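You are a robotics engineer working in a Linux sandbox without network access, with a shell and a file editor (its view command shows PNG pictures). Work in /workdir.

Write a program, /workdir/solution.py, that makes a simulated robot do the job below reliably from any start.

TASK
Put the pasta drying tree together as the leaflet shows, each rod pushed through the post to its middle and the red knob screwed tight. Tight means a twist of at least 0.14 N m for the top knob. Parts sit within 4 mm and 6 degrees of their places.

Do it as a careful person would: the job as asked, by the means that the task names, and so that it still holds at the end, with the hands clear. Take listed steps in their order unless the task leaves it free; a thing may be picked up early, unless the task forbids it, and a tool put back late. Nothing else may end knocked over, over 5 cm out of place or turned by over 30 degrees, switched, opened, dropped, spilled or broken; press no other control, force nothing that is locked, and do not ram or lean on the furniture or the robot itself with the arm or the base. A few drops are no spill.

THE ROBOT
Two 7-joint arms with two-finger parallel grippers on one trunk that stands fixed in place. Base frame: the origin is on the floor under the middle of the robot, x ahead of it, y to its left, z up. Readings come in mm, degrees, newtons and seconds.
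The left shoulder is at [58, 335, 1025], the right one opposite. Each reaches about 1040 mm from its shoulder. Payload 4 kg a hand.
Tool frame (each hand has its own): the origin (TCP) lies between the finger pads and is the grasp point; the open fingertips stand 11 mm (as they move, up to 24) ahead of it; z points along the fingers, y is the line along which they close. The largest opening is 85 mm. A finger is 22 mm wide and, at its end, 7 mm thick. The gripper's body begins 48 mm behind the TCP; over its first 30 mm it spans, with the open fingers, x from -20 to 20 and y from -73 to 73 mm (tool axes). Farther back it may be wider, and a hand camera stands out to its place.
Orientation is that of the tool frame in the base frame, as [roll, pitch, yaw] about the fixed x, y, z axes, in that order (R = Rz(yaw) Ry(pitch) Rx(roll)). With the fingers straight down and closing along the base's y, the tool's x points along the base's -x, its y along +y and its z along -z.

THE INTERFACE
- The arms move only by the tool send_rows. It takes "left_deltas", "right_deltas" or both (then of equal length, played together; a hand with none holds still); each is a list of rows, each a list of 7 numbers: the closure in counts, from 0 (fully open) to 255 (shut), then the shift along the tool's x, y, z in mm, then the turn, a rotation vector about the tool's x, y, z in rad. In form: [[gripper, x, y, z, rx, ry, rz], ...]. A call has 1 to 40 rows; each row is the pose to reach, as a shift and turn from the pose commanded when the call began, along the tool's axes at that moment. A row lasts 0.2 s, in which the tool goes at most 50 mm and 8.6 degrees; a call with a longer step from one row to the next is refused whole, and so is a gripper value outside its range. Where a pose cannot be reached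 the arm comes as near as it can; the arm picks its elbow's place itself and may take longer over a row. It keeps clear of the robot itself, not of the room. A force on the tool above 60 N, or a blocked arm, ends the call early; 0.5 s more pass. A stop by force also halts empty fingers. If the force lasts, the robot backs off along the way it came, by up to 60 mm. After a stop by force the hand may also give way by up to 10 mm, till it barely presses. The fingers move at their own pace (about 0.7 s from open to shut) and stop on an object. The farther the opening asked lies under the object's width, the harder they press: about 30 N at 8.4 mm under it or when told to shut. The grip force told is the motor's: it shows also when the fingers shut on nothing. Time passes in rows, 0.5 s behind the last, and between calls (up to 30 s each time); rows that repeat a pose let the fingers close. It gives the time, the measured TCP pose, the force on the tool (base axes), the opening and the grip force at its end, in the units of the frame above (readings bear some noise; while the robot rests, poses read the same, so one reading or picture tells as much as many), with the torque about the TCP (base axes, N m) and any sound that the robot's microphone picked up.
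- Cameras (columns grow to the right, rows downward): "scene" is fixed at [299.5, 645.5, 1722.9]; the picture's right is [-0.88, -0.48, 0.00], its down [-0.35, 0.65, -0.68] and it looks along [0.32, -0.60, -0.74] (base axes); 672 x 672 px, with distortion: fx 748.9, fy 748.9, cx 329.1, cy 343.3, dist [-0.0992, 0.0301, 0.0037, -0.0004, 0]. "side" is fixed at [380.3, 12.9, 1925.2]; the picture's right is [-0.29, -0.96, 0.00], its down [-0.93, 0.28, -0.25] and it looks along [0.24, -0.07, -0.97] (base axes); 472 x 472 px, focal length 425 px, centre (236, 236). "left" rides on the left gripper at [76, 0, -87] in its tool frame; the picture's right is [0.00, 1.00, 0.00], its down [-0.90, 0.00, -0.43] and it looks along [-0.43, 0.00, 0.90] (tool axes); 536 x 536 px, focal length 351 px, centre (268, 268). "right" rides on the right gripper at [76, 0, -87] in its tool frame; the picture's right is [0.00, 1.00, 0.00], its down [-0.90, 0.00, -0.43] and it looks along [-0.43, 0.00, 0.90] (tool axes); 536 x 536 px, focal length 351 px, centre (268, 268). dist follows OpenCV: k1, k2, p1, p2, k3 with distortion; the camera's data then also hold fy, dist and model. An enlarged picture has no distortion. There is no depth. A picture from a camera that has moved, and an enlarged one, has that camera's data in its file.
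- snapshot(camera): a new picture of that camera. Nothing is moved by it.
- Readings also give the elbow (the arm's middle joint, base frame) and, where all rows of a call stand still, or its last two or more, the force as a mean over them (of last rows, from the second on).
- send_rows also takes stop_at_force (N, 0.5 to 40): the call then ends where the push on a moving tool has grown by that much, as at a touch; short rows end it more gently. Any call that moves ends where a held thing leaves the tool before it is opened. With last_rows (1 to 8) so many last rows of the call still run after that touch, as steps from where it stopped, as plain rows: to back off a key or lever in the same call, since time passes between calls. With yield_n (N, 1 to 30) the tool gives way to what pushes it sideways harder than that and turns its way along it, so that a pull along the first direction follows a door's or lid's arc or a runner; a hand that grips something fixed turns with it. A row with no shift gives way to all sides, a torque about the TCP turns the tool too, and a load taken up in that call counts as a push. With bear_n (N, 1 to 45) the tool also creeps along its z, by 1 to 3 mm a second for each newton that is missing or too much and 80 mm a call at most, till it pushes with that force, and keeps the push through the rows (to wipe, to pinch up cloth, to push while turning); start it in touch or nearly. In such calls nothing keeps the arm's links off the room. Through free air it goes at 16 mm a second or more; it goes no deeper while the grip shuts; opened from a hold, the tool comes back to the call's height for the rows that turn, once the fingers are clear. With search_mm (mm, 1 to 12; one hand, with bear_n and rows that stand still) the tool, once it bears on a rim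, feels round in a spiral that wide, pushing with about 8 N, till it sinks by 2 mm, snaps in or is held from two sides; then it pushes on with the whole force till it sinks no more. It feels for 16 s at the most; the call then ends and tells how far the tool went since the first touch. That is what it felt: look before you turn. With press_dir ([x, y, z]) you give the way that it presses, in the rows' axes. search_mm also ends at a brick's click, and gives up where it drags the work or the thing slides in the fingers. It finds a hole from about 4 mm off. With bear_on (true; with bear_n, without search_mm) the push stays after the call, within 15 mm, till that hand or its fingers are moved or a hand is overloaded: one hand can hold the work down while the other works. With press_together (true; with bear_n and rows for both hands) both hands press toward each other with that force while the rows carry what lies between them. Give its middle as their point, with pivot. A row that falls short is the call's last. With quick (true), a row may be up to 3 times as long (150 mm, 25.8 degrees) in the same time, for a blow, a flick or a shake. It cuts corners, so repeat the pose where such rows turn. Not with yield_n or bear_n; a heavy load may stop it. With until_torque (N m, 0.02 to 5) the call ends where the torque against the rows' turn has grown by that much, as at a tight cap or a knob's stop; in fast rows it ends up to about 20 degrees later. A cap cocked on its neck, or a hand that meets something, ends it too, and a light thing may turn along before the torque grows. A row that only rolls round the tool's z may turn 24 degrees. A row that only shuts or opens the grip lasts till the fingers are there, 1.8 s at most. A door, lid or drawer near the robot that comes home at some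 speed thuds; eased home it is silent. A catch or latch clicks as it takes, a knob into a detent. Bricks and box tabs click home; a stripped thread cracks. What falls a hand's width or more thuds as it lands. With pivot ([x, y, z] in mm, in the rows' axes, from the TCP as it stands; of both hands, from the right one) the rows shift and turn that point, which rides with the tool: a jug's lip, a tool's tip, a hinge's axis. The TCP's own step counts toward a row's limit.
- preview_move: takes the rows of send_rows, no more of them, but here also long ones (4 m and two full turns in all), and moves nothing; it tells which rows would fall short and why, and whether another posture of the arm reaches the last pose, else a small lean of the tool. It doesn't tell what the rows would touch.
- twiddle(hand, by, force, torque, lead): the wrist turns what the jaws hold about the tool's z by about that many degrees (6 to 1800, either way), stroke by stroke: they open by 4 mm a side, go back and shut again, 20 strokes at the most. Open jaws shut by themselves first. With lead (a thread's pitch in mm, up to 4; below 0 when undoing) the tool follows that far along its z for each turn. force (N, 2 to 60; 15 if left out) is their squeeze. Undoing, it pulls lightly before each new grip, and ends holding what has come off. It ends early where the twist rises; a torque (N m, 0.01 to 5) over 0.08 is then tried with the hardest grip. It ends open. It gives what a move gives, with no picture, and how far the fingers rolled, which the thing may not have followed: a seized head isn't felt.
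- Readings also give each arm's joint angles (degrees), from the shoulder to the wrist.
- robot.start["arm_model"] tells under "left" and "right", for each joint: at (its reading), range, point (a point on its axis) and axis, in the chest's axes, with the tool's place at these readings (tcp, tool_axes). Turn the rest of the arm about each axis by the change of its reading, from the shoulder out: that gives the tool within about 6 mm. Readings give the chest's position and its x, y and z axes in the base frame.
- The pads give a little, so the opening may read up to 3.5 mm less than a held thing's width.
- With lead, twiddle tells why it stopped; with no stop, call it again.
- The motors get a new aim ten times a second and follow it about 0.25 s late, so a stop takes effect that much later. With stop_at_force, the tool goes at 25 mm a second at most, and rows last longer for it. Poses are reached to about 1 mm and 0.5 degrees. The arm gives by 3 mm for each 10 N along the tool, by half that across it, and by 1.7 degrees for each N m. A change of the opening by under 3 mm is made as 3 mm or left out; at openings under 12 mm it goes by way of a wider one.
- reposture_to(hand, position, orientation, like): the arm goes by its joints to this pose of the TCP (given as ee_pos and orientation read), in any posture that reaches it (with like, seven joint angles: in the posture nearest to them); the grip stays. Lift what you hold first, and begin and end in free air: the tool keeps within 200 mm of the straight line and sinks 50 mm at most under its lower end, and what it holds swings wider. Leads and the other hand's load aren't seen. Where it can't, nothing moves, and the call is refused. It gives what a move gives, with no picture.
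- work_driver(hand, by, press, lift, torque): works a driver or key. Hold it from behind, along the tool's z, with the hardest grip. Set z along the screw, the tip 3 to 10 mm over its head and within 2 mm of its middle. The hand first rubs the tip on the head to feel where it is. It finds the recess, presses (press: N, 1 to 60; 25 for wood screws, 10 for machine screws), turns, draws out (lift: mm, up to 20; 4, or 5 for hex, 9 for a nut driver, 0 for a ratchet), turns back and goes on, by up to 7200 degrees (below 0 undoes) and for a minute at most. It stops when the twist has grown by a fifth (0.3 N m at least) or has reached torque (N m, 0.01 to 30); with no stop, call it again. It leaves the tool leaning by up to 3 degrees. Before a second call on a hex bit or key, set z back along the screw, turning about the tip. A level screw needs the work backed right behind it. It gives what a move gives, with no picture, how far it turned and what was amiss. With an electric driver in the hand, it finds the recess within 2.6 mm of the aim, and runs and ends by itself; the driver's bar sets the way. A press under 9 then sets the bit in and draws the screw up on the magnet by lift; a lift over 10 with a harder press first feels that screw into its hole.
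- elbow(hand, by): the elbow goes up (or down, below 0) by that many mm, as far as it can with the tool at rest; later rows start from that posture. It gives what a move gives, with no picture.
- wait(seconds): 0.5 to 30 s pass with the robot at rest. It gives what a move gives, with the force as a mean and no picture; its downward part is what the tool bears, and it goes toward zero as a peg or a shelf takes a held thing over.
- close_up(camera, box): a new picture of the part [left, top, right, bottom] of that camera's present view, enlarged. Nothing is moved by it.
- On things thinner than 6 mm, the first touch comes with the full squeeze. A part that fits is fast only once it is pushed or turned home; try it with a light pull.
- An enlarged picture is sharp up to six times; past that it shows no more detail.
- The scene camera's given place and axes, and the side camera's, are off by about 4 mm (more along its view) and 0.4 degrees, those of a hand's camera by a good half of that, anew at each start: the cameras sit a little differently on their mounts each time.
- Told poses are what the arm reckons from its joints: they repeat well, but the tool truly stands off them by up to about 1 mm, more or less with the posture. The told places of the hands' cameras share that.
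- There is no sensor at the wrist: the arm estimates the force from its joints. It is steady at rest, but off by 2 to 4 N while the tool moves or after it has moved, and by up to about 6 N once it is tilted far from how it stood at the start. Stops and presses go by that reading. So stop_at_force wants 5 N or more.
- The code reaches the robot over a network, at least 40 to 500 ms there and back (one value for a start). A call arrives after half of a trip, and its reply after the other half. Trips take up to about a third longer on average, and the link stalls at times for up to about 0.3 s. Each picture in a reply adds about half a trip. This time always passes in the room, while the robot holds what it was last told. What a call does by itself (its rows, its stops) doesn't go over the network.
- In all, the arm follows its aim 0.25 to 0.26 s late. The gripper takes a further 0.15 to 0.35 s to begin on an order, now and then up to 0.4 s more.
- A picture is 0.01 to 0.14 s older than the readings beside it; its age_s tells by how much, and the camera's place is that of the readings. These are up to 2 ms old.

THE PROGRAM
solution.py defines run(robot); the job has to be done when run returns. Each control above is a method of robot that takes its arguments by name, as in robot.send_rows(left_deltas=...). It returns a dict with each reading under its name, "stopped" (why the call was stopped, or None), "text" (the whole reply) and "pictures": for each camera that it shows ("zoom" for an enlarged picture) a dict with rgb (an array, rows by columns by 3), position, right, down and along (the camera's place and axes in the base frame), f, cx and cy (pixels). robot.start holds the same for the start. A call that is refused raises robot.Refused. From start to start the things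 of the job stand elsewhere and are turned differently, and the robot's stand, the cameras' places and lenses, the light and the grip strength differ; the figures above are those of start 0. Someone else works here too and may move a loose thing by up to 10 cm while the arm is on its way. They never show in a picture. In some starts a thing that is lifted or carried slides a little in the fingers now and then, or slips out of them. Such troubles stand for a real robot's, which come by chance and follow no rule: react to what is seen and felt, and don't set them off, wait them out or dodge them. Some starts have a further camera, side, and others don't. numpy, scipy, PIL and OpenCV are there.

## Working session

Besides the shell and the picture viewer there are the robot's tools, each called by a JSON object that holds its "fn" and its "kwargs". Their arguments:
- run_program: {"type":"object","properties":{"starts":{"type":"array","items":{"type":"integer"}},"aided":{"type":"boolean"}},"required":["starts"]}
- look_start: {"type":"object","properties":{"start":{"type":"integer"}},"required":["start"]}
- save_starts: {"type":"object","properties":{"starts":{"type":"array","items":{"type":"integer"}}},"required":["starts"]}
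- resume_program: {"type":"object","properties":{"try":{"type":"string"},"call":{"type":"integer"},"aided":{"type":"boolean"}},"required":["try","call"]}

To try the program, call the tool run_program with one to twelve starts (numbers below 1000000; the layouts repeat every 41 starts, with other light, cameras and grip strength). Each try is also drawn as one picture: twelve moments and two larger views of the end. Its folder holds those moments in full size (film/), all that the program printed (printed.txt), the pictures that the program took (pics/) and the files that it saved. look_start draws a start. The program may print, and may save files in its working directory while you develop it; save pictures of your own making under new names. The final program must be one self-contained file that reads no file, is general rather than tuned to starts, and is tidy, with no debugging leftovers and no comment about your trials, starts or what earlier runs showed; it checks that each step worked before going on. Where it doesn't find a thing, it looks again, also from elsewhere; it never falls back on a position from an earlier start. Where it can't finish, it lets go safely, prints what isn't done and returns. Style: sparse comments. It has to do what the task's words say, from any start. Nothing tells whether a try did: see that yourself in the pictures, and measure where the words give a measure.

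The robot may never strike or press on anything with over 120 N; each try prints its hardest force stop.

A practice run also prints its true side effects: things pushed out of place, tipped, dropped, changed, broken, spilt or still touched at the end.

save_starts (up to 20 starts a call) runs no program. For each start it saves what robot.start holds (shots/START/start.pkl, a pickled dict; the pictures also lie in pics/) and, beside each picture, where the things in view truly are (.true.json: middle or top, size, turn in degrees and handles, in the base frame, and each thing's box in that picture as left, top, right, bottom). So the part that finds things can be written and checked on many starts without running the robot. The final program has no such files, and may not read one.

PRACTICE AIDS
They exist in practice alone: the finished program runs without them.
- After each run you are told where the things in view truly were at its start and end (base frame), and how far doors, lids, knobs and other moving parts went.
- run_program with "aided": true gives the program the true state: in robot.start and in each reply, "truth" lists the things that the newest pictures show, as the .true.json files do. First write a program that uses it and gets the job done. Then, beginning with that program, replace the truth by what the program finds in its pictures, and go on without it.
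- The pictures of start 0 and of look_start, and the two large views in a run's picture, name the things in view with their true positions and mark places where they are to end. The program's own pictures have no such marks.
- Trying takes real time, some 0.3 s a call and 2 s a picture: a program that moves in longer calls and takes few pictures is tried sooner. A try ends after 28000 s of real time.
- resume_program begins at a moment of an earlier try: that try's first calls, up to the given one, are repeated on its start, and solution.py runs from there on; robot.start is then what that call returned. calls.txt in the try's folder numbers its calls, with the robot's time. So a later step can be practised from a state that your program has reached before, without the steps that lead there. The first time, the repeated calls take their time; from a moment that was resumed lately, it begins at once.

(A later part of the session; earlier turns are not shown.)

```bash
cd /workdir && cat src/a_geo.py src/b_parts.py
```

```text
"""Puts the pasta drying tree together: post into the foot, eight rods from the bottom up, knob on top."""
import itertools
import warnings
from collections import namedtuple
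from contextlib import suppress
from functools import partial

import cv2
import numpy as np
from scipy.spatial.transform import Rotation

warnings.filterwarnings('ignore', 'Gimbal lock')

X, Y, UP = np.eye(3)

# Sizes in mm. A part's frame has z along its axis: the foot's and a board's lie in their top faces,
# the post's and the knob's in their lower ends, a rod's in its middle.
TABLE = 740.0
BOARD_HALF, BOARD_HEIGHT, CRADLE_HEIGHT = (150.0, 130.0), 10.0, 14.0
FOOT_HALF, FOOT_HEIGHT, SOCKET_DEPTH = 80.0, 30.0, 24.0
POST_HALF, POST_LENGTH, STUD = 16.0, 250.0, 12.0
HOLES = [85.0 + 20 * i for i in range(8)]
ROD_HALF, ROD_RADIUS = 140.0, 5.0
KNOB_RADIUS, KNOB_WAIST, KNOB_HEIGHT, THREAD = 18.0, 24.0, 40.0, 1.25
KNOB_NECK = [(0, 12), (14.3, 12)]
KNOB_HEAD = [(14.3, 12), (19, 17.4), (30, 18), (37, 14.2), (40, 7)]


class Trouble(Exception):
    """A step didn't work out."""


class NoWay(Trouble):
    """A hand can't get to a pose."""


class Missing(Trouble):
    """A part isn't where it was looked for."""


# ---------------------------------------------------------------- geometry

def unit(v):
    v = np.asarray(v, float)
    return v / np.linalg.norm(v, axis=-1, keepdims=True)


def heading(angle):
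    return np.array([np.cos(np.radians(angle)), np.sin(np.radians(angle)), 0.0])


def bearing(v):
    return np.degrees(np.arctan2(v[1], v[0]))


def wrap(angle, period=360):
    return (angle + period / 2) % period - period / 2


def turn(axis, angle):
    return Rotation.from_rotvec(unit(axis) * np.radians(angle)).as_matrix()


def pose(place=(0, 0, 0), axes=np.eye(3)):
    T = np.eye(4)
    T[:3, :3], T[:3, 3] = axes, place
    return T


def frame(place, z, x=(.001, 0, -1)):
    z = unit(z)
    x = unit(x - np.dot(x, z) * z)
    return pose(place, np.column_stack([x, np.cross(z, x), z]))


def stance(place, course, pitch):
    """A tool pose that points along a course, pitched down, with the camera on top."""
    c, s = np.cos(np.radians(pitch)), np.sin(np.radians(pitch))
    return frame(place, c * heading(course) - s * UP, s * heading(course) + c * UP)


def inv(T):
    return np.linalg.inv(T)


def apply(T, points):
    return np.asarray(points, float) @ T[:3, :3].T + T[:3, 3]


def shifted(T, shift):
    return pose(T[:3, 3] + shift, T[:3, :3])


def along(T, distance):
    return shifted(T, distance * T[:3, 2])


def turned(T, axis, angle, pivot):
    R = turn(axis, angle)
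    return pose(pivot - R @ pivot, R) @ T


def nudged(T, twist):
    """T moved by a shift (mm) and a turn (degrees) in its own axes."""
    return T @ pose(twist[:3], Rotation.from_rotvec(np.radians(twist[3:6])).as_matrix())


def twist_between(A, B):
    D = inv(A) @ B
    return np.r_[D[:3, 3], np.degrees(Rotation.from_matrix(D[:3, :3]).as_rotvec())]


def apart(A, B):
    twist = twist_between(A, B)
    return np.linalg.norm(twist[:3]), np.linalg.norm(twist[3:])


def tilt(T):
    return np.degrees(np.arccos(np.clip(T[2, 2], -1, 1)))


def squared_up(T, like):
    """The quarter turn of an upright frame that comes nearest to another frame."""
    course = bearing(like[:3, 0])
    return pose(T[:3, 3], turn(UP, course + wrap(bearing(T[:3, 0]) - course, 90)))


def between(start, stops, step, angle, ease=False):
    poses = []
    for stop in stops:
        far, wide = apart(start, stop)
        n = max(1, int(np.ceil(max(far / step, wide / angle) * (1.6 if ease else 1))))
        shares = np.arange(1, n + 1) / n
        twist = twist_between(start, stop)
        poses += [nudged(start, twist * share) for share in ((1 - np.cos(np.pi * shares)) / 2 if ease else shares)]
        start = stop
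    return poses


def block(T, low, high):
    low, high = np.array(low, float), np.array(high, float)
    return T @ pose((low + high) / 2), np.abs(high - low) / 2


def placed(T, blocks, growth=0.0):
    return [(T @ B, half + growth) for B, half in blocks]


def skin(blocks, spacing=9.0):
    """Points on the edges and faces of boxes; coarser on big ones."""
    points = []
    for T, half in blocks:
        pitch = max(spacing, half.min() / 2)
        grid = np.array(list(itertools.product(*[np.linspace(-h, h, int(2 * h / pitch) + 2) for h in half])))
        points.append(apply(T, grid[(np.abs(grid) > half - 1e-6).any(1)]))
    return np.vstack(points)


def clearance(poses, points, blocks, most=60.0):
    """For each pose, the least distance from the points that ride on it to any of the boxes."""
    centre = (points.min(0) + points.max(0)) / 2
    radius = np.linalg.norm(points - centre, axis=1).max()
    least = np.full(len(poses), most)
    for T, half in blocks:
        local = inv(T) @ np.asarray(poses)
        near = np.linalg.norm(np.maximum(np.abs(local[:, :3, :3] @ centre + local[:, :3, 3]) - half, 0), axis=1)
        near = near < radius + least
        if near.any():
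            gaps = np.abs(local[near, :3, :3] @ points.T + local[near, :3, 3:]) - half[:, None]
            least[near] = np.minimum(least[near], gaps.max(1).min(1))
    return least


def unhidden(eye, points, blocks):
    free = np.ones(len(points), bool)
    for T, half in blocks:
        start = apply(inv(T), eye)
        if (np.abs(start) > half + 3).any():
            way = apply(inv(T), points) - start + 1e-9
            a, b = (-half - 1 - start) / way, (half + 1 - start) / way
            enter, leave = np.minimum(a, b).max(1), np.maximum(a, b).min(1)
            free &= ~((enter < leave) & (enter > 0) & (enter < 1))
    return free
# ---------------------------------------------------------------- parts

# How a hand holds a part that stands upright: at what height, pitched how far, how deep between the pads
# and how far off the part's axis.
Hold = namedtuple('Hold', 'height pitch sink rise', defaults=(12.0, 0.0))


def gripping(hold, spin):
    return along(stance(hold.height * UP - hold.rise * heading(spin), spin, hold.pitch), -hold.sink)


def stroke(a, b, spacing=6.0, trim=2.0):
    """Rows of point and tangent along a straight edge."""
    a, b = np.array(a, float), np.array(b, float)
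    length = np.linalg.norm(b - a)
    steps = np.linspace(trim, length - trim, int(length / spacing) + 2)[:, None]
    return np.hstack([a + steps * unit(b - a), 0 * steps + unit(b - a)])


def ring(centre, u, v, radius, n=12):
    a = np.linspace(0, 2 * np.pi, n, endpoint=False)[:, None]
    return np.hstack([centre + radius * (np.cos(a) * u + np.sin(a) * v), np.cos(a) * v - np.sin(a) * u])


def box_edges(box, eye, spacings):
    corners, edges = np.array(box, float), []
    facing = np.array([eye < corners[0], eye > corners[1]])
    for k, spacing in enumerate(spacings):
        i, j = (k + 1) % 3, (k + 2) % 3
        for s, t in itertools.product((0, 1), repeat=2):
            if spacing and (facing[s, i] or facing[t, j]):
                a, b = corners.copy()
                a[i], a[j] = b[i], b[j] = corners[s, i], corners[t, j]
                edges.append(stroke(a, b, spacing))
    return np.vstack(edges)


def hole_axis(i):
    return X if i % 2 else Y


class Part:
    """A thing with a pose, boxes that enclose it, and the edges that it shows to an eye in its own frame."""
    centre, boxes, askew, riders = 0.0, [], 5.0, ()
    give = (3, .4, 3, .4, 4, .6)

    def __init__(self, T):
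        self.pose = T

    @property
    def middle(self):
        return apply(self.pose, self.centre * UP)

    @property
    def axis(self):
        return self.pose[:3, 2]

    def blocks(self, T=None):
        return [block(self.pose if T is None else T, low, high) for low, high in self.boxes]

    def corners(self, T=None):
        return apply(self.pose if T is None else T, list(itertools.product(*zip(*self.boxes[0]))))

    def frames(self):
        return [self.pose]

    def settle(self):
        """Lays a part that nearly rests on a level surface right onto it."""
        T = self.frames()[0]
        upward = max(np.vstack([T[:3, :3].T, -T[:3, :3].T]), key=lambda v: v[2])
        lean = np.degrees(np.arccos(min(upward[2], 1)))
        if lean < self.askew:
            T = turned(T, np.cross(upward, UP) + 1e-9, lean, self.middle)
            drop = min(TABLE + np.array(self.levels) - self.corners(T)[:, 2].min(), key=abs)
            self.pose = shifted(T, drop * UP) if abs(drop) < 5.5 else self.pose


class Foot(Part):
    name, play = 'foot', (2, 2, .3, 0, 0, 1)
    boxes = [((-FOOT_HALF, -FOOT_HALF, -FOOT_HEIGHT), (FOOT_HALF, FOOT_HALF, 0))]

    def outline(self, eye):
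        return box_edges(self.boxes[0], eye, (6, 6, 6))


class Board(Part):
    boxes = [(-np.r_[BOARD_HALF, BOARD_HEIGHT], np.r_[BOARD_HALF, 0])]
    boxes += [((x - 7, -48, 0), (x + 7, 122, 20)) for x in (-80, 80)]

    def outline(self, eye):
        return box_edges(self.boxes[0], eye, (10, 10, 0))


class Post(Part):
    name, centre, width, opening, levels = 'post', POST_LENGTH / 2, 2 * POST_HALF, 58.0, (0, BOARD_HEIGHT)
    boxes = [((-POST_HALF, -POST_HALF, 0), (POST_HALF, POST_HALF, POST_LENGTH)),
             ((-4, -4, POST_LENGTH), (4, 4, POST_LENGTH + STUD))]
    play = (2, 2, .5, .4, .4, 1)
    spins = (0, 90, 180, 270)
    slips = (0, 12, 1.5), (2, 18, 1.5), (4, 14, .7)
    holds = [Hold(115, 0), Hold(100, 0), Hold(125, -8), Hold(150, -15), Hold(125, 20), Hold(140, 40),
             Hold(150, 140), Hold(150, 160), Hold(170, 180), Hold(110, -40), Hold(110, -25), Hold(110, 205)]
    holds += [Hold(height, pitch, 19) for height, pitch in ((115, 0), (75, 0), (170, 0), (210, 0), (40, 0), (235, 0))]

    def outline(self, eye):
        edges = [box_edges(self.boxes[0], eye, (3, 3, 6))]
        for i, height in enumerate(HOLES):
            out = hole_axis(i) * np.sign(eye @ hole_axis(i))
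            centre = (POST_HALF - 1) * out + height * UP
            if unit(eye - centre) @ out > .4:
                edges.append(ring(centre, UP, np.cross(out, UP), 5.5))
        # From above, the knob can hide the post; its top rods still show where it is.
        for i in range(8 - len(self.riders), 8) if eye[2] - POST_LENGTH > np.linalg.norm(eye[:2]) else ():
            across = ROD_RADIUS * unit(np.cross(eye - HOLES[i] * UP, hole_axis(i)))
            edges += [stroke(*(HOLES[i] * UP + s * across + t * reach * hole_axis(i) for reach in (20, 60)), 3)
                      for s, t in itertools.product((-1, 1), repeat=2)]
        return np.vstack(edges)


class Rod(Part):
    name, width, opening, askew = 'rod', 2 * ROD_RADIUS, 28.0, 1.5
    levels = (0, BOARD_HEIGHT, BOARD_HEIGHT + CRADLE_HEIGHT)
    boxes = [((-ROD_RADIUS, -ROD_RADIUS, -ROD_HALF), (ROD_RADIUS, ROD_RADIUS, ROD_HALF))]
    spins = (0, -15, 15, -30, 30)
    slips = (0, 12, 1), (4, 20, .4)
    holds = [Hold(height, pitch, 12, rise) for rise in (0, 7, 13) for height, pitch in (
        (-45, -50), (-45, -38), (-65, -50), (-65, -38), (-45, -24), (-72, -24), (-100, -50), (-100, -38))]
    holds += [Hold(height, 0, 12, 8.5) for height in (-45, 0, -85, -120)]
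    pushes = [Hold(height, -50) for height in (-45, -80, -115, 70, 10)]
    pushes += [Hold(-127, pitch) for pitch in (-78, -65, -55)] + [Hold(-110, pitch) for pitch in (-30, 0)]

    def frames(self):
        return [frame(self.middle, s * self.axis) for s in (1, -1)]

    def outline(self, eye):
        toward = unit(eye * [1, 1, 0])
        across = np.cross(UP, toward)
        edges = [stroke(s * ROD_RADIUS * across - ROD_HALF * UP, s * ROD_RADIUS * across + ROD_HALF * UP, 6, 5)
                 for s in (-1, 1)]
        for s in (-1, 1):
            rims = [s * ROD_HALF * UP + t * 3 * toward for t in (-1, 1)]
            rims += [s * (ROD_HALF - 3) * UP + t * ROD_RADIUS * toward for t in (-1, 1)]
            rim = max(rims, key=lambda p: s * (p[2] - eye[2]) / (np.linalg.norm(eye[:2]) - p @ toward))
            edges.append(stroke(rim - 1.5 * across, rim + 1.5 * across, .5, 0))
        return np.vstack(edges)


class Knob(Part):
    name, centre, width, opening, askew = 'knob', 22.0, 2 * KNOB_RADIUS, 52.0, 8.0
    levels = (0, BOARD_HEIGHT, FOOT_HEIGHT)
    boxes = [((-KNOB_RADIUS, -KNOB_RADIUS, 0), (KNOB_RADIUS, KNOB_RADIUS, KNOB_HEIGHT))]
    give = (3, .4, 3, 2, 4, .6)
    spins = range(0, 360, 15)
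    slips = (0, 12, 1.5), (2, 18, 1.5), (4, 36, 4)
    holds = [Hold(KNOB_WAIST, pitch) for pitch in (55, 45, 35, 65, 25, 15, 5, 125, 135, 145, 115, 155, 165, 175)]
    holds += [Hold(KNOB_WAIST - 3, pitch) for pitch in (210, 220, 235, -30, -40, -55, -15, 195)]
    rims = [np.vstack([ring(z * UP, X, Y, radius, 36)[:, :3] for z, radius in profile])
            for profile in (KNOB_NECK, KNOB_HEAD)]

    def frames(self):
        return [frame(self.pose[:3, 3], self.axis)]

    def outline(self, eye):
        lens = inv(frame(eye, KNOB_WAIST * UP - eye))

        def drawn(points):
            p = apply(lens, points)
            return (p[:, :2] / p[:, 2:] * np.linalg.norm(eye)).astype(np.float32)
        hulls = [rims[cv2.convexHull(drawn(rims), returnPoints=False)[:, 0]] for rims in self.rims]
        edges = []
        for hull, other in (hulls, hulls[::-1]):
            loop = np.vstack([hull, hull[:1]])
            run = np.r_[0, np.cumsum(np.linalg.norm(np.diff(drawn(loop), axis=0), axis=1) + 1e-6)]
            at = np.arange(0, run[-1], 1.5)
            k = np.searchsorted(run, at, 'right') - 1
            way = loop[k + 1] - loop[k]
            points = loop[k] + way * ((at - run[k]) / np.diff(run)[k])[:, None]
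            border = drawn(other)
            clear = [cv2.pointPolygonTest(border, p.tolist(), True) < -1 for p in drawn(points)]
            edges.append(np.hstack([points, unit(way + 1e-9)])[clear])
        return np.vstack(edges)


class Lump(Knob):
    """The knob taken any way round, just to get it out into the open."""
    centre, width, opening = 0.0, 39.0, 56.0
    boxes = [((-22, -22, -16), (22, 22, 18))]
    holds = [Hold(1, pitch, sink) for sink in (12, 17) for pitch in (35, 25, 45, 55, 70, 18)]

    def __init__(self, knob):
        super().__init__(pose(knob.middle))
        self.inner = inv(self.pose) @ knob.pose

    def outline(self, eye):
        edges = super().outline(apply(inv(self.inner), eye))
        return np.hstack([apply(self.inner, edges[:, :3]), edges[:, 3:] @ self.inner[:3, :3].T])
```

```bash
cd /workdir && cat src/c_arm.py src/f_scene.py
```

```text
# ---------------------------------------------------------------- arms

UPPER_ARM, FOREARM, HAND = 420.8, 314.4, 309.5
LIMITS = np.array([[-170, 170], [-121, 121], [-150, 150], [10, 140], [-140, 140], [-112, 112], [-168, 168]])
SIGNS = {'left': np.array([-1, 1, 1, 1, 1, 1, 1]), 'right': np.array([1, 1, -1, 1, -1, 1, -1])}
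CAMERA = pose((76, 0, -87), np.array([[0, 1, 0], [-.9026, 0, -.4305], [-.4305, 0, .9026]]).T)
WIDE = 85.0


def aim(target, course, elevation, distance, roll=0.0):
    """A tool pose whose camera looks down at a target, which shows a little above the picture's middle."""
    sight = stance(target, course, elevation)[:3, 2]
    T = stance(target - distance * sight, course, elevation + 11)
    return turned(frame(T[:3, 3], T[:3, 2], T[:3, 1]), sight, roll, T[:3, 3]) @ inv(CAMERA)


def link(a, b, radius):
    return block(frame(a, b - a), (-radius, -radius, 0), (radius, radius, np.linalg.norm(b - a)))


def hand_blocks(gap):
    tip, y, span = 24 - 13 * (gap / WIDE) ** 2, gap / 2, 62 + 13 * gap / WIDE
    boxes = [((-20, -span, -98), (20, span, -50)), ((-38, -38, -160), (38, 38, -85)),
             ((-57, -22, -120), (-35, 22, -80)), ((66, -14, -114), (97, 14, -82)),
             ((35, -50, -160), (80, 50, -138)), ((-50, -50, -360), (50, 50, -160))]
    for s in (-1, 1):
        boxes += [((-11, s * y, tip - 12), (11, s * (y + 8), tip)),
                  ((-11, s * y, tip - 48), (11, s * (y + 14), tip - 12)),
                  ((-19, s * y, tip - 70), (19, s * (y + 32), tip - 48))]
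    return [block(np.eye(4), a, b) for a, b in boxes]


def zyz(M):
    return np.stack([np.arctan2(M[:, 1, 2], M[:, 0, 2]), np.arccos(np.clip(M[:, 2, 2], -1, 1)),
                     np.arctan2(M[:, 2, 1], -M[:, 2, 0])], -1)


class Arm:
    def __init__(self, robot, name, readings):
        self.robot, self.name, self.readings = robot, name, readings
        self.side = 1 if name == 'left' else -1
        self.shoulder = np.array(readings['chest position']) + [60, 332 * self.side, 0]
        self.rest = stance([470, 470 * self.side, 1090], -15 * self.side, 55)
        self.goal, self.opening = self.pose, WIDE
        self.mount = np.eye(4)
        self.held = self.grip = self.source = self.exit = None
        self.barred = []

    def read(self, key):
        return np.array(self.readings[f'{self.name}_{key}'], float)

    @property
    def pose(self):
        return pose(self.read('ee_pos'), Rotation.from_euler('xyz', self.read('orientation'), degrees=True).as_matrix())

    @property
    def gap(self):
        return float(self.read('finger_gap'))

    @property
    def joints(self):
        return self.read('joint angles')

    @property
    def cramped(self):
        return (np.clip(self.joints, *LIMITS.T) != self.joints).any()

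    def grips(self, part):
        return -4 < self.gap - part.width < 3

    def links(self, joints):
        """For rows of joint angles, the frames at the far ends of the upper arm, the forearm and the hand."""
        angles, frames = joints * SIGNS[self.name], [np.tile(pose(self.shoulder), (len(joints), 1, 1))]
        for order, some, length in (('ZYZ', angles[:, :3], UPPER_ARM), ('Y', angles[:, 3:4], FOREARM),
                                    ('ZYZ', angles[:, 4:], HAND)):
            T = frames[-1].copy()
            T[:, :3, :3] = T[:, :3, :3] @ Rotation.from_euler(order, some, degrees=True).as_matrix()
            frames.append(T @ pose(length * UP))
        return frames[1], frames[2], frames[3] * [-1, -1, 1, 1]

    def postures(self, T):
        """Joint angles that reach T, and how comfortable each is (below 0: of no use)."""
        line = T[:3, 3] - HAND * T[:3, 2] - self.shoulder
        reach = np.linalg.norm(line)
        bend = (reach ** 2 - UPPER_ARM ** 2 - FOREARM ** 2) / (2 * UPPER_ARM * FOREARM)
        if abs(bend) >= 1:
            return np.zeros((1, 7)), np.array([-99.0])
        axis = line / reach
        top = unit(UP - axis[2] * axis)
        swivel = np.radians(np.arange(-120, 121, 6))[:, None]
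        run = (UPPER_ARM ** 2 + reach ** 2 - FOREARM ** 2) / (2 * reach)
        elbow = run * axis + np.sqrt(UPPER_ARM ** 2 - run ** 2) * (
            np.cos(swivel) * top + np.sin(swivel) * np.cross(axis, top))
        upper, fore = elbow / UPPER_ARM, (line - elbow) / FOREARM
        hinge = unit(np.cross(upper, fore))
        first = zyz(np.stack([np.cross(hinge, upper), hinge, upper], -1))
        wrist = zyz(np.stack([np.cross(hinge, fore), hinge, fore], 1) @ T[:3, :3] * [-1, -1, 1])
        joints = np.vstack([np.column_stack([first, np.full(len(first), np.arccos(bend)), w])
                            for w in (wrist, wrist * [1, -1, 1] + [np.pi, 0, np.pi])])
        joints = wrap(np.degrees(joints) * SIGNS[self.name])
        room = np.minimum(joints - LIMITS[:, 0], LIMITS[:, 1] - joints).min(1)
        return joints, np.minimum(room, np.tile(np.minimum(elbow[:, 2] + 100, elbow[:, 1] * self.side + 200), 2) / 5)

    def comfort(self, *poses):
        return min(self.postures(T)[1].max() for T in poses)

    def ease(self, poses):
        """The postures for the first pose, and how comfortable the arm stays as it goes on through the others."""
        first, least = self.postures(poses[0])
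        joints = first
        for T in poses[1:]:
            options, comfort = self.postures(T)
            nearest = np.linalg.norm(joints[:, None] - options, axis=2).argmin(1)
            joints, least = options[nearest], np.minimum(least, comfort[nearest])
        return first, least

    def shuns(self, *poses):
        """How often the hand has found no way to poses like these."""
        return sum((np.array(apart(T, barred)) < (45, 12)).all() for T in poses for barred in self.barred)

    def hand(self):
        """The hand's boxes in the tool's frame, with what it holds."""
        return hand_blocks(self.held.width) + self.held.blocks(self.grip) if self.held else hand_blocks(self.opening)

    def blocks(self):
        T = self.pose
        wrist, elbow = T[:3, 3] - HAND * T[:3, 2], self.read('elbow')
        return placed(T, hand_blocks(max(self.gap, 0))) + [link(elbow, wrist, 55), link(self.shoulder, elbow, 60)]

    def carrying(self, T):
        """The tool pose that brings the held part to T."""
        return T @ inv(self.held.pose) @ self.goal

    def rows(self, poses):
        rows, last = [], np.zeros(3)
        for T in poses:
            twist = twist_between(self.goal, T)
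            spin = np.radians(twist[3:])
            last = min(spin, spin - 2 * np.pi * unit(spin + 1e-12), key=lambda v: np.linalg.norm(v - last))
            rows.append([int(round(255 - 3 * self.opening)), *twist[:3].tolist(), *last.tolist()])
        return {self.name + '_deltas': rows}

    def note(self, reply, goal):
        self.readings.update(reply)
        self.goal = self.pose if reply['stopped'] or 'out of reach' in reply['text'] else goal
        if self.held and not self.grips(self.held):
            raise Trouble(f'the {self.held.name} slipped out of the {self.name} hand')
        if self.held:
            self.held.pose = self.pose @ self.grip
        return reply['stopped']

    def play(self, poses, **options):
        """Runs through the poses; returns why the arm was stopped, if it was."""
        for i in range(0, len(poses), 40):
            piece = poses[i:i + 40]
            stopped = self.note(self.robot.send_rows(**self.rows(piece), **options), piece[-1])
            if stopped:
                return stopped
        return None

    def go(self, *stops, step=45.0):
        stopped = self.play(between(self.goal, stops, min(step, 35) if self.held else step, 8, ease=True))
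        if stopped:
            raise Trouble(f'the {self.name} hand was stopped ({stopped})')
        if (np.array(apart(self.pose, stops[-1])) > (8, 4)).any():
            raise NoWay(f"the {self.name} hand didn't get where it was sent")

    def feel(self, stop, force, step=4.0):
        return self.play(between(self.goal, [stop], step, 2), stop_at_force=force)

    def jaws(self, opening):
        self.opening = opening
        self.play([self.goal])

    def bend(self, joints, goal=None):
        """Goes straight by the joints, in pieces along which the tool keeps near a line."""
        if not self.held and abs(self.gap - self.opening) > 5:
            self.jaws(self.opening)
        steps = np.linspace(self.joints, joints, 9)
        tools = self.links(steps)[2]
        path = tools[:, :3, 3]
        bow = np.linalg.norm(path - np.linspace(path[0], path[-1], 9), axis=1).max()
        if bow > 110 or path[:, 2].min() < path[[0, -1], 2].min() - 30 or np.ptp(steps, axis=0).max() > 90:
            self.bend(steps[4])
            return self.bend(joints, goal)
        T = tools[-1] if goal is None else goal
        try:
            reply = self.robot.reposture_to(
                hand=self.name, position=T[:3, 3].tolist(), like=joints.tolist(),
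                orientation=Rotation.from_matrix(T[:3, :3]).as_euler('xyz', degrees=True).tolist())
        except self.robot.Refused:
            raise NoWay(f"the {self.name} arm can't change its posture") from None
        if self.note(reply, T):
            raise Trouble(f'the {self.name} arm was stopped while it changed its posture')

    def follows(self, stops):
        for step, angle in ((70, 15), (140, 30), (300, 60)):
            poses = between(self.goal, stops, step, angle)
            if len(poses) <= 40:
                return 'fall short' not in self.robot.preview_move(**self.rows(poses))['text']
        return False
# ---------------------------------------------------------------- moving among the things

MARGIN, STANDOFF = 28.0, 80.0
Plan = namedtuple('Plan', 'cost arm part hold opening grip pick place lead')


def shifts(side, backs=(0, 110, 220)):
    return [np.array([-back, out * side, up], float)
            for up, back, out in itertools.product((0, 50, 130, 260), backs, (0, 130))]


def detours(start, goal, offsets):
    """Routes as lists of stops, each with its cost."""
    middle = nudged(start, twist_between(start, goal) / 2)
    routes = [(0, [goal])]
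    for shift in offsets[1:]:
        a, m, b = (shifted(T, shift) for T in (start, middle, goal))
        for stops in ([a, b, goal], [m, goal], [a, goal], [b, goal]):
            legs = np.diff([T[:3, 3] for T in [start] + stops], axis=0)
            routes.append((np.linalg.norm(legs, axis=1).sum() + 40 * len(stops) + abs(shift[0]), stops))
    return routes


def connect(start, goal, clear, tries, rng):
    """Postures that lead from one to another by clear, straight moves of the joints."""
    if clear(start, goal):
        return [goal]
    trees = [[start]], [[goal]]
    for n in range(tries):
        via = np.clip(start + rng.random() * (goal - start) + rng.normal(0, 10 + n / 6, 7), *LIMITS.T)
        if not clear(via, via):
            continue
        paths = [min(tree, key=lambda path: np.linalg.norm(path[-1] - via)) for tree in trees]
        joined = [clear(path[-1], via) for path in paths]
        if all(joined):
            rest, way = paths[0][1:] + [via] + paths[1][::-1], [start]
            while rest:
                k = next(k for k in range(len(rest))[::-1] if not k or clear(way[-1], rest[k]))
                way, rest = way + [rest[k]], rest[k + 1:]
            return way[1:]
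        for tree, path in itertools.compress(zip(trees, paths), joined):
            tree.append(path + [via])
    return []


class Scene:
    """What is known to stand where, and how the hands move and look among it."""

    def __init__(self, robot):
        self.robot = robot
        readings = dict(robot.start)
        self.arms = [Arm(robot, name, readings) for name in ('left', 'right')]
        self.foot = self.post = self.knob = None
        self.boards, self.loose, self.fitted = [], [], []
        self.table = block(pose(), (300, -1500, 0), (1600, 1500, TABLE))
        self.unseen = [block(pose(), (300, -1500, 0), (1600, 1500, TABLE + 80))]
        self.bounds = [block(pose(), (-600, -1500, 0), (1600, 1500, TABLE + 50)),
                       block(pose(), (-600, -1500, 1560), (1600, 1500, 2000)),
                       block(pose(), (-600, -1500, 0), (40, 1500, 2000))]
        self.bounds += [link(arm.shoulder * [1, 1, 0], arm.shoulder + 60 * UP, 60) for arm in self.arms]
        self.rng = np.random.default_rng(0)
        self.tries, self.margin = 40, MARGIN

    def other(self, arm):
        return self.arms[arm is self.arms[0]]

    def parts(self):
        return [part for part in (self.foot, self.post, self.knob, *self.loose, *self.fitted) if part]

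    def obstacles(self, *skip):
        return [self.table] + self.unseen + [
            box for thing in self.boards + self.parts() if thing not in skip for box in thing.blocks()]

    def around(self, arm):
        return self.obstacles(arm.held) + placed(np.eye(4), self.other(arm).blocks(), 15)

    def free(self, arm, start, stops, blocks):
        """Whether straight moves keep their distance; they may begin and end close to things."""
        poses = [start] + between(start, stops, 20, 5)
        room = clearance(poses, skin(arm.hand()), blocks)
        ramp = 3.0 * np.maximum(np.arange(len(poses)) - 2, 0)
        needed = np.minimum(self.margin, np.minimum(room[0] + ramp, max(room[-1], 4) + ramp[::-1]) - 1)
        return (room >= needed).all() and arm.comfort(*poses[:0:-3]) > -8

    def room(self, arm, hand, joints, blocks):
        """How far an arm and its load stay from things and from itself, in each posture."""
        upper, fore, tool = arm.links(joints)
        bone = np.arange(0, -301, -20)[:, None] * UP
        return np.min([clearance(tool, hand, blocks + self.bounds),
                       clearance(inv(upper) @ tool, hand, [link(0 * UP, -UPPER_ARM * UP, 55)]),
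                       clearance(upper, bone, blocks, 115.0) - 55, clearance(fore, bone, blocks, 115.0) - 55], 0)

    def portals(self, arm, T, blocks):
        """Poses in free air near T."""
        hand = skin(arm.hand())
        near = [T, along(T, -60)] + [shifted(T, shift) for shift in sorted(shifts(arm.side), key=np.linalg.norm)[1:]]
        return (P for P in near if arm.comfort(P) > 0 and clearance([P], hand, blocks + self.bounds)[0] > MARGIN)

    def hazard(self, arm, stops):
        """What a route risks if the load slips: its length off the table's edge, and low over the knob."""
        if not arm.held:
            return 0
        path = np.array(between(arm.goal, stops, 30, 8)) @ arm.grip
        edge = min(thing.corners()[:, 0].min() for thing in self.boards + [self.foot])
        cost = 150 * np.clip((edge + 50 - (path @ [0, 0, arm.held.centre, 1])[:, 0]) / 70, 0, 1).sum()
        if self.knob not in (None, arm.held):
            headroom = block(pose(self.knob.middle), (-28, -28, 0), (28, 28, 95))
            cost += 150 * (clearance(path, skin(arm.held.blocks(pose())), [headroom]) < 0).sum()
        return cost

    def glide(self, arm, goal, then):
        """Takes a hand to a goal along straight lines, if the arm can follow them."""
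        blocks = self.around(arm)
        offsets = shifts(arm.side) + (shifts(arm.side, (-50, -100, 50)) if arm.held else [])
        routes = sorted(detours(arm.goal, goal, offsets), key=lambda route: route[0] + self.hazard(arm, route[1]))
        routes = (stops for _, stops in routes if arm.comfort(*stops) > 0 and self.free(arm, arm.goal, stops, blocks))
        with suppress(NoWay):
            for stops in itertools.islice(routes, 4):
                if arm.follows(stops + then):
                    arm.go(*stops)
                    return True
        return False

    def swing(self, arm, goal, then, keep_off):
        """Takes a hand to a goal by the joints, into an easy posture."""
        blocks, hand = self.around(arm), skin(arm.hand())
        entries = (P for P in self.portals(arm, goal, blocks) if self.free(arm, P, [goal], blocks))
        for entry in itertools.islice(entries, 3):
            joints, comfort = arm.ease([entry] + between(entry, [goal] + then, 40, 10))
            room = self.room(arm, hand, joints, blocks + keep_off)
            merit = np.minimum(comfort, 25) + np.minimum(room, 50) / 2 - (
                np.abs(joints[:, [2, 4, 6]]).sum(1) + np.abs(joints - arm.joints).max(1)) / 15
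            merit[(comfort <= 0) | (room < 10)] = -np.inf
            for _ in range(2):
                best = joints[merit.argmax()]
                with suppress(NoWay):
                    if merit.max() > -np.inf and self.reach(arm, best, entry) and arm.follows([goal] + then):
                        if entry is not goal:
                            arm.go(goal)
                        return True
                merit[np.abs(joints - best).max(1) < 35] = -np.inf
        return False

    def reach(self, arm, joints, T):
        """Takes an arm out into free air and on by its joints to a posture there."""
        blocks, hand = self.around(arm), skin(arm.hand())
        exits = (P for P in self.portals(arm, arm.goal, blocks) if self.free(arm, arm.goal, [P], blocks))
        for P in itertools.islice(exits, 4):
            if P is arm.goal:
                break
            if arm.follows([P]):
                arm.go(P)
                break
        ends = np.array([arm.joints, joints])
        tight = self.room(arm, hand, ends, blocks)

        def clear(a, b):
            steps = np.linspace(a, b, int(np.abs(b - a).max() / 1.5) + 1)
            needed = np.minimum(MARGIN, (tight + np.abs(steps[:, None] - ends).max(2)).min(1) - 1)
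            return all((self.room(arm, hand, steps[::k], blocks) >= needed[::k]).all() for k in (8, 1))
        way = connect(*ends, clear, self.tries, self.rng)
        for n, posture in enumerate(way, 1):
            arm.bend(posture, T if n == len(way) else None)
        return bool(way)

    def move(self, arm, goal, then=(), keep_off=(), tries=200, margin=MARGIN):
        self.tries, self.margin = tries, margin
        glide = partial(self.glide, arm, goal, list(then))
        swing = partial(self.swing, arm, goal, list(then), list(keep_off))
        near = (np.array(apart(arm.goal, goal)) < (150, 20)).all()
        return (near or arm.held) and glide() and not arm.cramped or swing() or glide()

    def travel(self, arm, goal, *then, keep_off=()):
        """Takes a hand to a goal, in a posture from which it can go on through the further poses."""
        other, move = self.other(arm), partial(self.move, arm, goal, then, keep_off)
        if move(tries=40):
            return
        if not other.held and other.exit is None and apart(other.goal, other.rest)[0] > 5:
            self.move(other, other.rest)
        if not (move() or move(margin=MARGIN / 2)):
            arm.barred.append(goal)
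            raise NoWay(f'the {arm.name} hand finds no way')

    def leave(self, arm):
        if arm.exit is not None:
            goal, arm.exit = arm.exit, None
            arm.go(goal, step=20)

    def look(self, arm, points=None, things=None):
        """A picture from a hand, enlarged to the points."""
        if points is None:
            picture = self.robot.snapshot(camera=arm.name)['pictures'][arm.name]
        else:
            lens = self.robot.start['pictures'][arm.name]
            size = len(lens['rgb'])
            seen = apply(inv(arm.pose @ CAMERA), points)
            uv = np.clip(size / 2 + lens['f'] * seen[:, :2] / np.maximum(seen[:, 2:], 20), 0, size)
            half = np.clip(np.ptp(uv, axis=0).max() / 2 + 16, size / 12, size / 2 - 1)
            middle = np.clip((uv.min(0) + uv.max(0)) / 2, half + .5, size - half - .5)
            box = np.r_[middle - half, middle + half].tolist()
            picture = self.robot.close_up(camera=arm.name, box=box)['pictures']['zoom']
        return View(picture, arm, self.arms + (self.parts() if things is None else things))

    def watch(self, arm, points, course, elevation, distance, skip=(), keep_off=(), roll=0.0):
        """Brings a camera to where it sees the points, as nearly as it can from the given side."""
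        arm.opening = WIDE
        other, hand = self.other(arm), skin(arm.hand())
        busy = placed(np.eye(4), other.blocks() + list(keep_off), 15) if other.held or keep_off else []
        screens = self.obstacles(*skip) + (other.blocks() if busy else [])
        options = []
        for aside, rise, back in itertools.product(range(-60, 61, 15), (0, -8, 12, 25), (0, 70)):
            T = aim(points.mean(0), course + aside, min(elevation + rise, 75), distance + back, roll)
            comfort = arm.comfort(T)
            if comfort > 3 and clearance([T], hand, self.obstacles() + self.bounds[1:] + busy)[0] > MARGIN + 2:
                hidden = 1 - unhidden((T @ CAMERA)[:3, 3], points, screens).mean()
                options.append((abs(aside) + 1.5 * abs(rise) + back / 5 + 150 * hidden - min(comfort, 20), T))
        for _ in range(min(len(options), 3)):
            _, T = min(options, key=lambda option: option[0] + 100 * arm.shuns(option[1]))
            try:
                return self.travel(arm, T, keep_off=keep_off)
            except NoWay:
                continue
        raise NoWay(f'the {arm.name} camera finds no place to look from')

    def usable(self, arm, hold, opening, frames, leads, blocks, spins, slant=.55):
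        """The tool poses at which an arm can have this hold on a part in one of the frames, with their costs."""
        hand, found = skin(hand_blocks(opening)), []
        for (T, lead), spin in itertools.product(zip(frames, leads), spins):
            tool = T @ gripping(hold, spin)
            if tool[2, 2] > .3 or abs(tool[2, 1]) > slant:
                continue
            path = [tool, shifted(tool, lead / 2), shifted(tool, lead), along(tool, -STANDOFF / 2),
                    along(tool, -STANDOFF)]
            comfort = arm.comfort(*path[::2])
            if comfort > 0:
                room = clearance(path, hand, blocks, 12.0)
                if room.min() > .5:
                    cost = 40 * abs(tool[2, 1]) + 60 * arm.shuns(*path[2::2])
                    cost += max(-arm.side * tool[1, 3] - 100, 0) / 5 - min(comfort, 25) - room.min()
                    found.append((cost, inv(tool) @ T, tool, lead))
        return found

    def picks(self, arm, hold, part, blocks):
        """The ways to take a part; where it lies close to something, the jaws open less."""
        for penalty, opening in ((0, part.opening), (15, part.width + 7)):
            found = self.usable(arm, hold, opening, part.frames(), [20 * UP] * 2, blocks, part.spins)
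            if found:
                return [(cost + penalty, opening, grip, tool) for cost, grip, tool, _ in found]
        return []

    def choose(self, parts, spots, leads, extra=()):
        """Which arm takes which part how, so that it can bring it to one of the spots from its lead."""
        kind, plans = type(parts[0]), []
        for rank, hold in enumerate(kind.holds):
            if plans and min(plan.cost for plan in plans) < 5 * rank - 60:
                break
            for arm in self.arms:
                places = self.usable(arm, hold, kind.opening, spots, leads, self.obstacles(*parts) + list(extra),
                                     kind.spins)
                for part in parts if places else ():
                    picks = self.picks(arm, hold, part, self.obstacles(part) + list(extra))
                    plans += [Plan(5 * rank + a + b + np.dot(apart(pick, place), (.03, .1)),
                                   arm, part, hold, opening, grip, pick, place, lead)
                              for a, opening, grip, pick in picks for b, _, place, lead in places]
        return min(plans, key=lambda plan: plan.cost, default=None)

    def grasp(self, plan):
        """Looks at a part once more from close by, and closes the jaws on it."""
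        arm, part = plan.arm, plan.part
        part.pose = before = plan.pick @ plan.grip
        arm.opening = plan.opening
        self.travel(arm, along(plan.pick, -STANDOFF), plan.pick)
        if refit([self.look(arm, part.corners())], part, 12, 4 * (part is not self.knob))[0] < .4:
            raise Trouble(f"the {part.name} isn't where it was")
        if apart(before, part.pose)[0] > 10:
            raise Trouble(f'the {part.name} has moved')
        self.close_on(arm, part, part.pose @ inv(plan.grip), plan.hold.rise > 8)
        arm.source = part.pose

    def close_on(self, arm, part, tool, low=False):
        arm.exit = arm.goal
        arm.go(along(tool, -35))
        if arm.feel(tool, 8) or low and arm.feel(shifted(tool, -6 * UP), 6, 1):
            if apart(arm.pose, tool)[0] > 8:
                raise Trouble(f'the {arm.name} hand met something on its way to the {part.name}')
            arm.go(shifted(arm.goal, 1.5 * UP))
        opening = arm.opening
        arm.jaws(0)
        if not arm.grips(part):
            arm.jaws(opening)
            raise Trouble(f'the {arm.name} hand missed the {part.name}')
        arm.held, arm.grip = part, inv(arm.pose) @ part.pose

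    def bring(self, plan):
        """Takes the part and carries it to its lead."""
        arm = plan.arm
        self.grasp(plan)
        arm.exit = None
        arm.go(shifted(arm.goal, 20 * UP), step=12)
        self.travel(arm, shifted(plan.place, plan.lead), plan.place)
        arm.exit = arm.goal

    def release(self, arm):
        part, arm.held = arm.held, None
        arm.jaws(part.opening)
        arm.exit = along(arm.goal, -STANDOFF)
        self.leave(arm)

    def set_down(self, arm, tool):
        arm.feel(shifted(tool, -1.5 * UP), 5, 3)
        self.release(arm)
```

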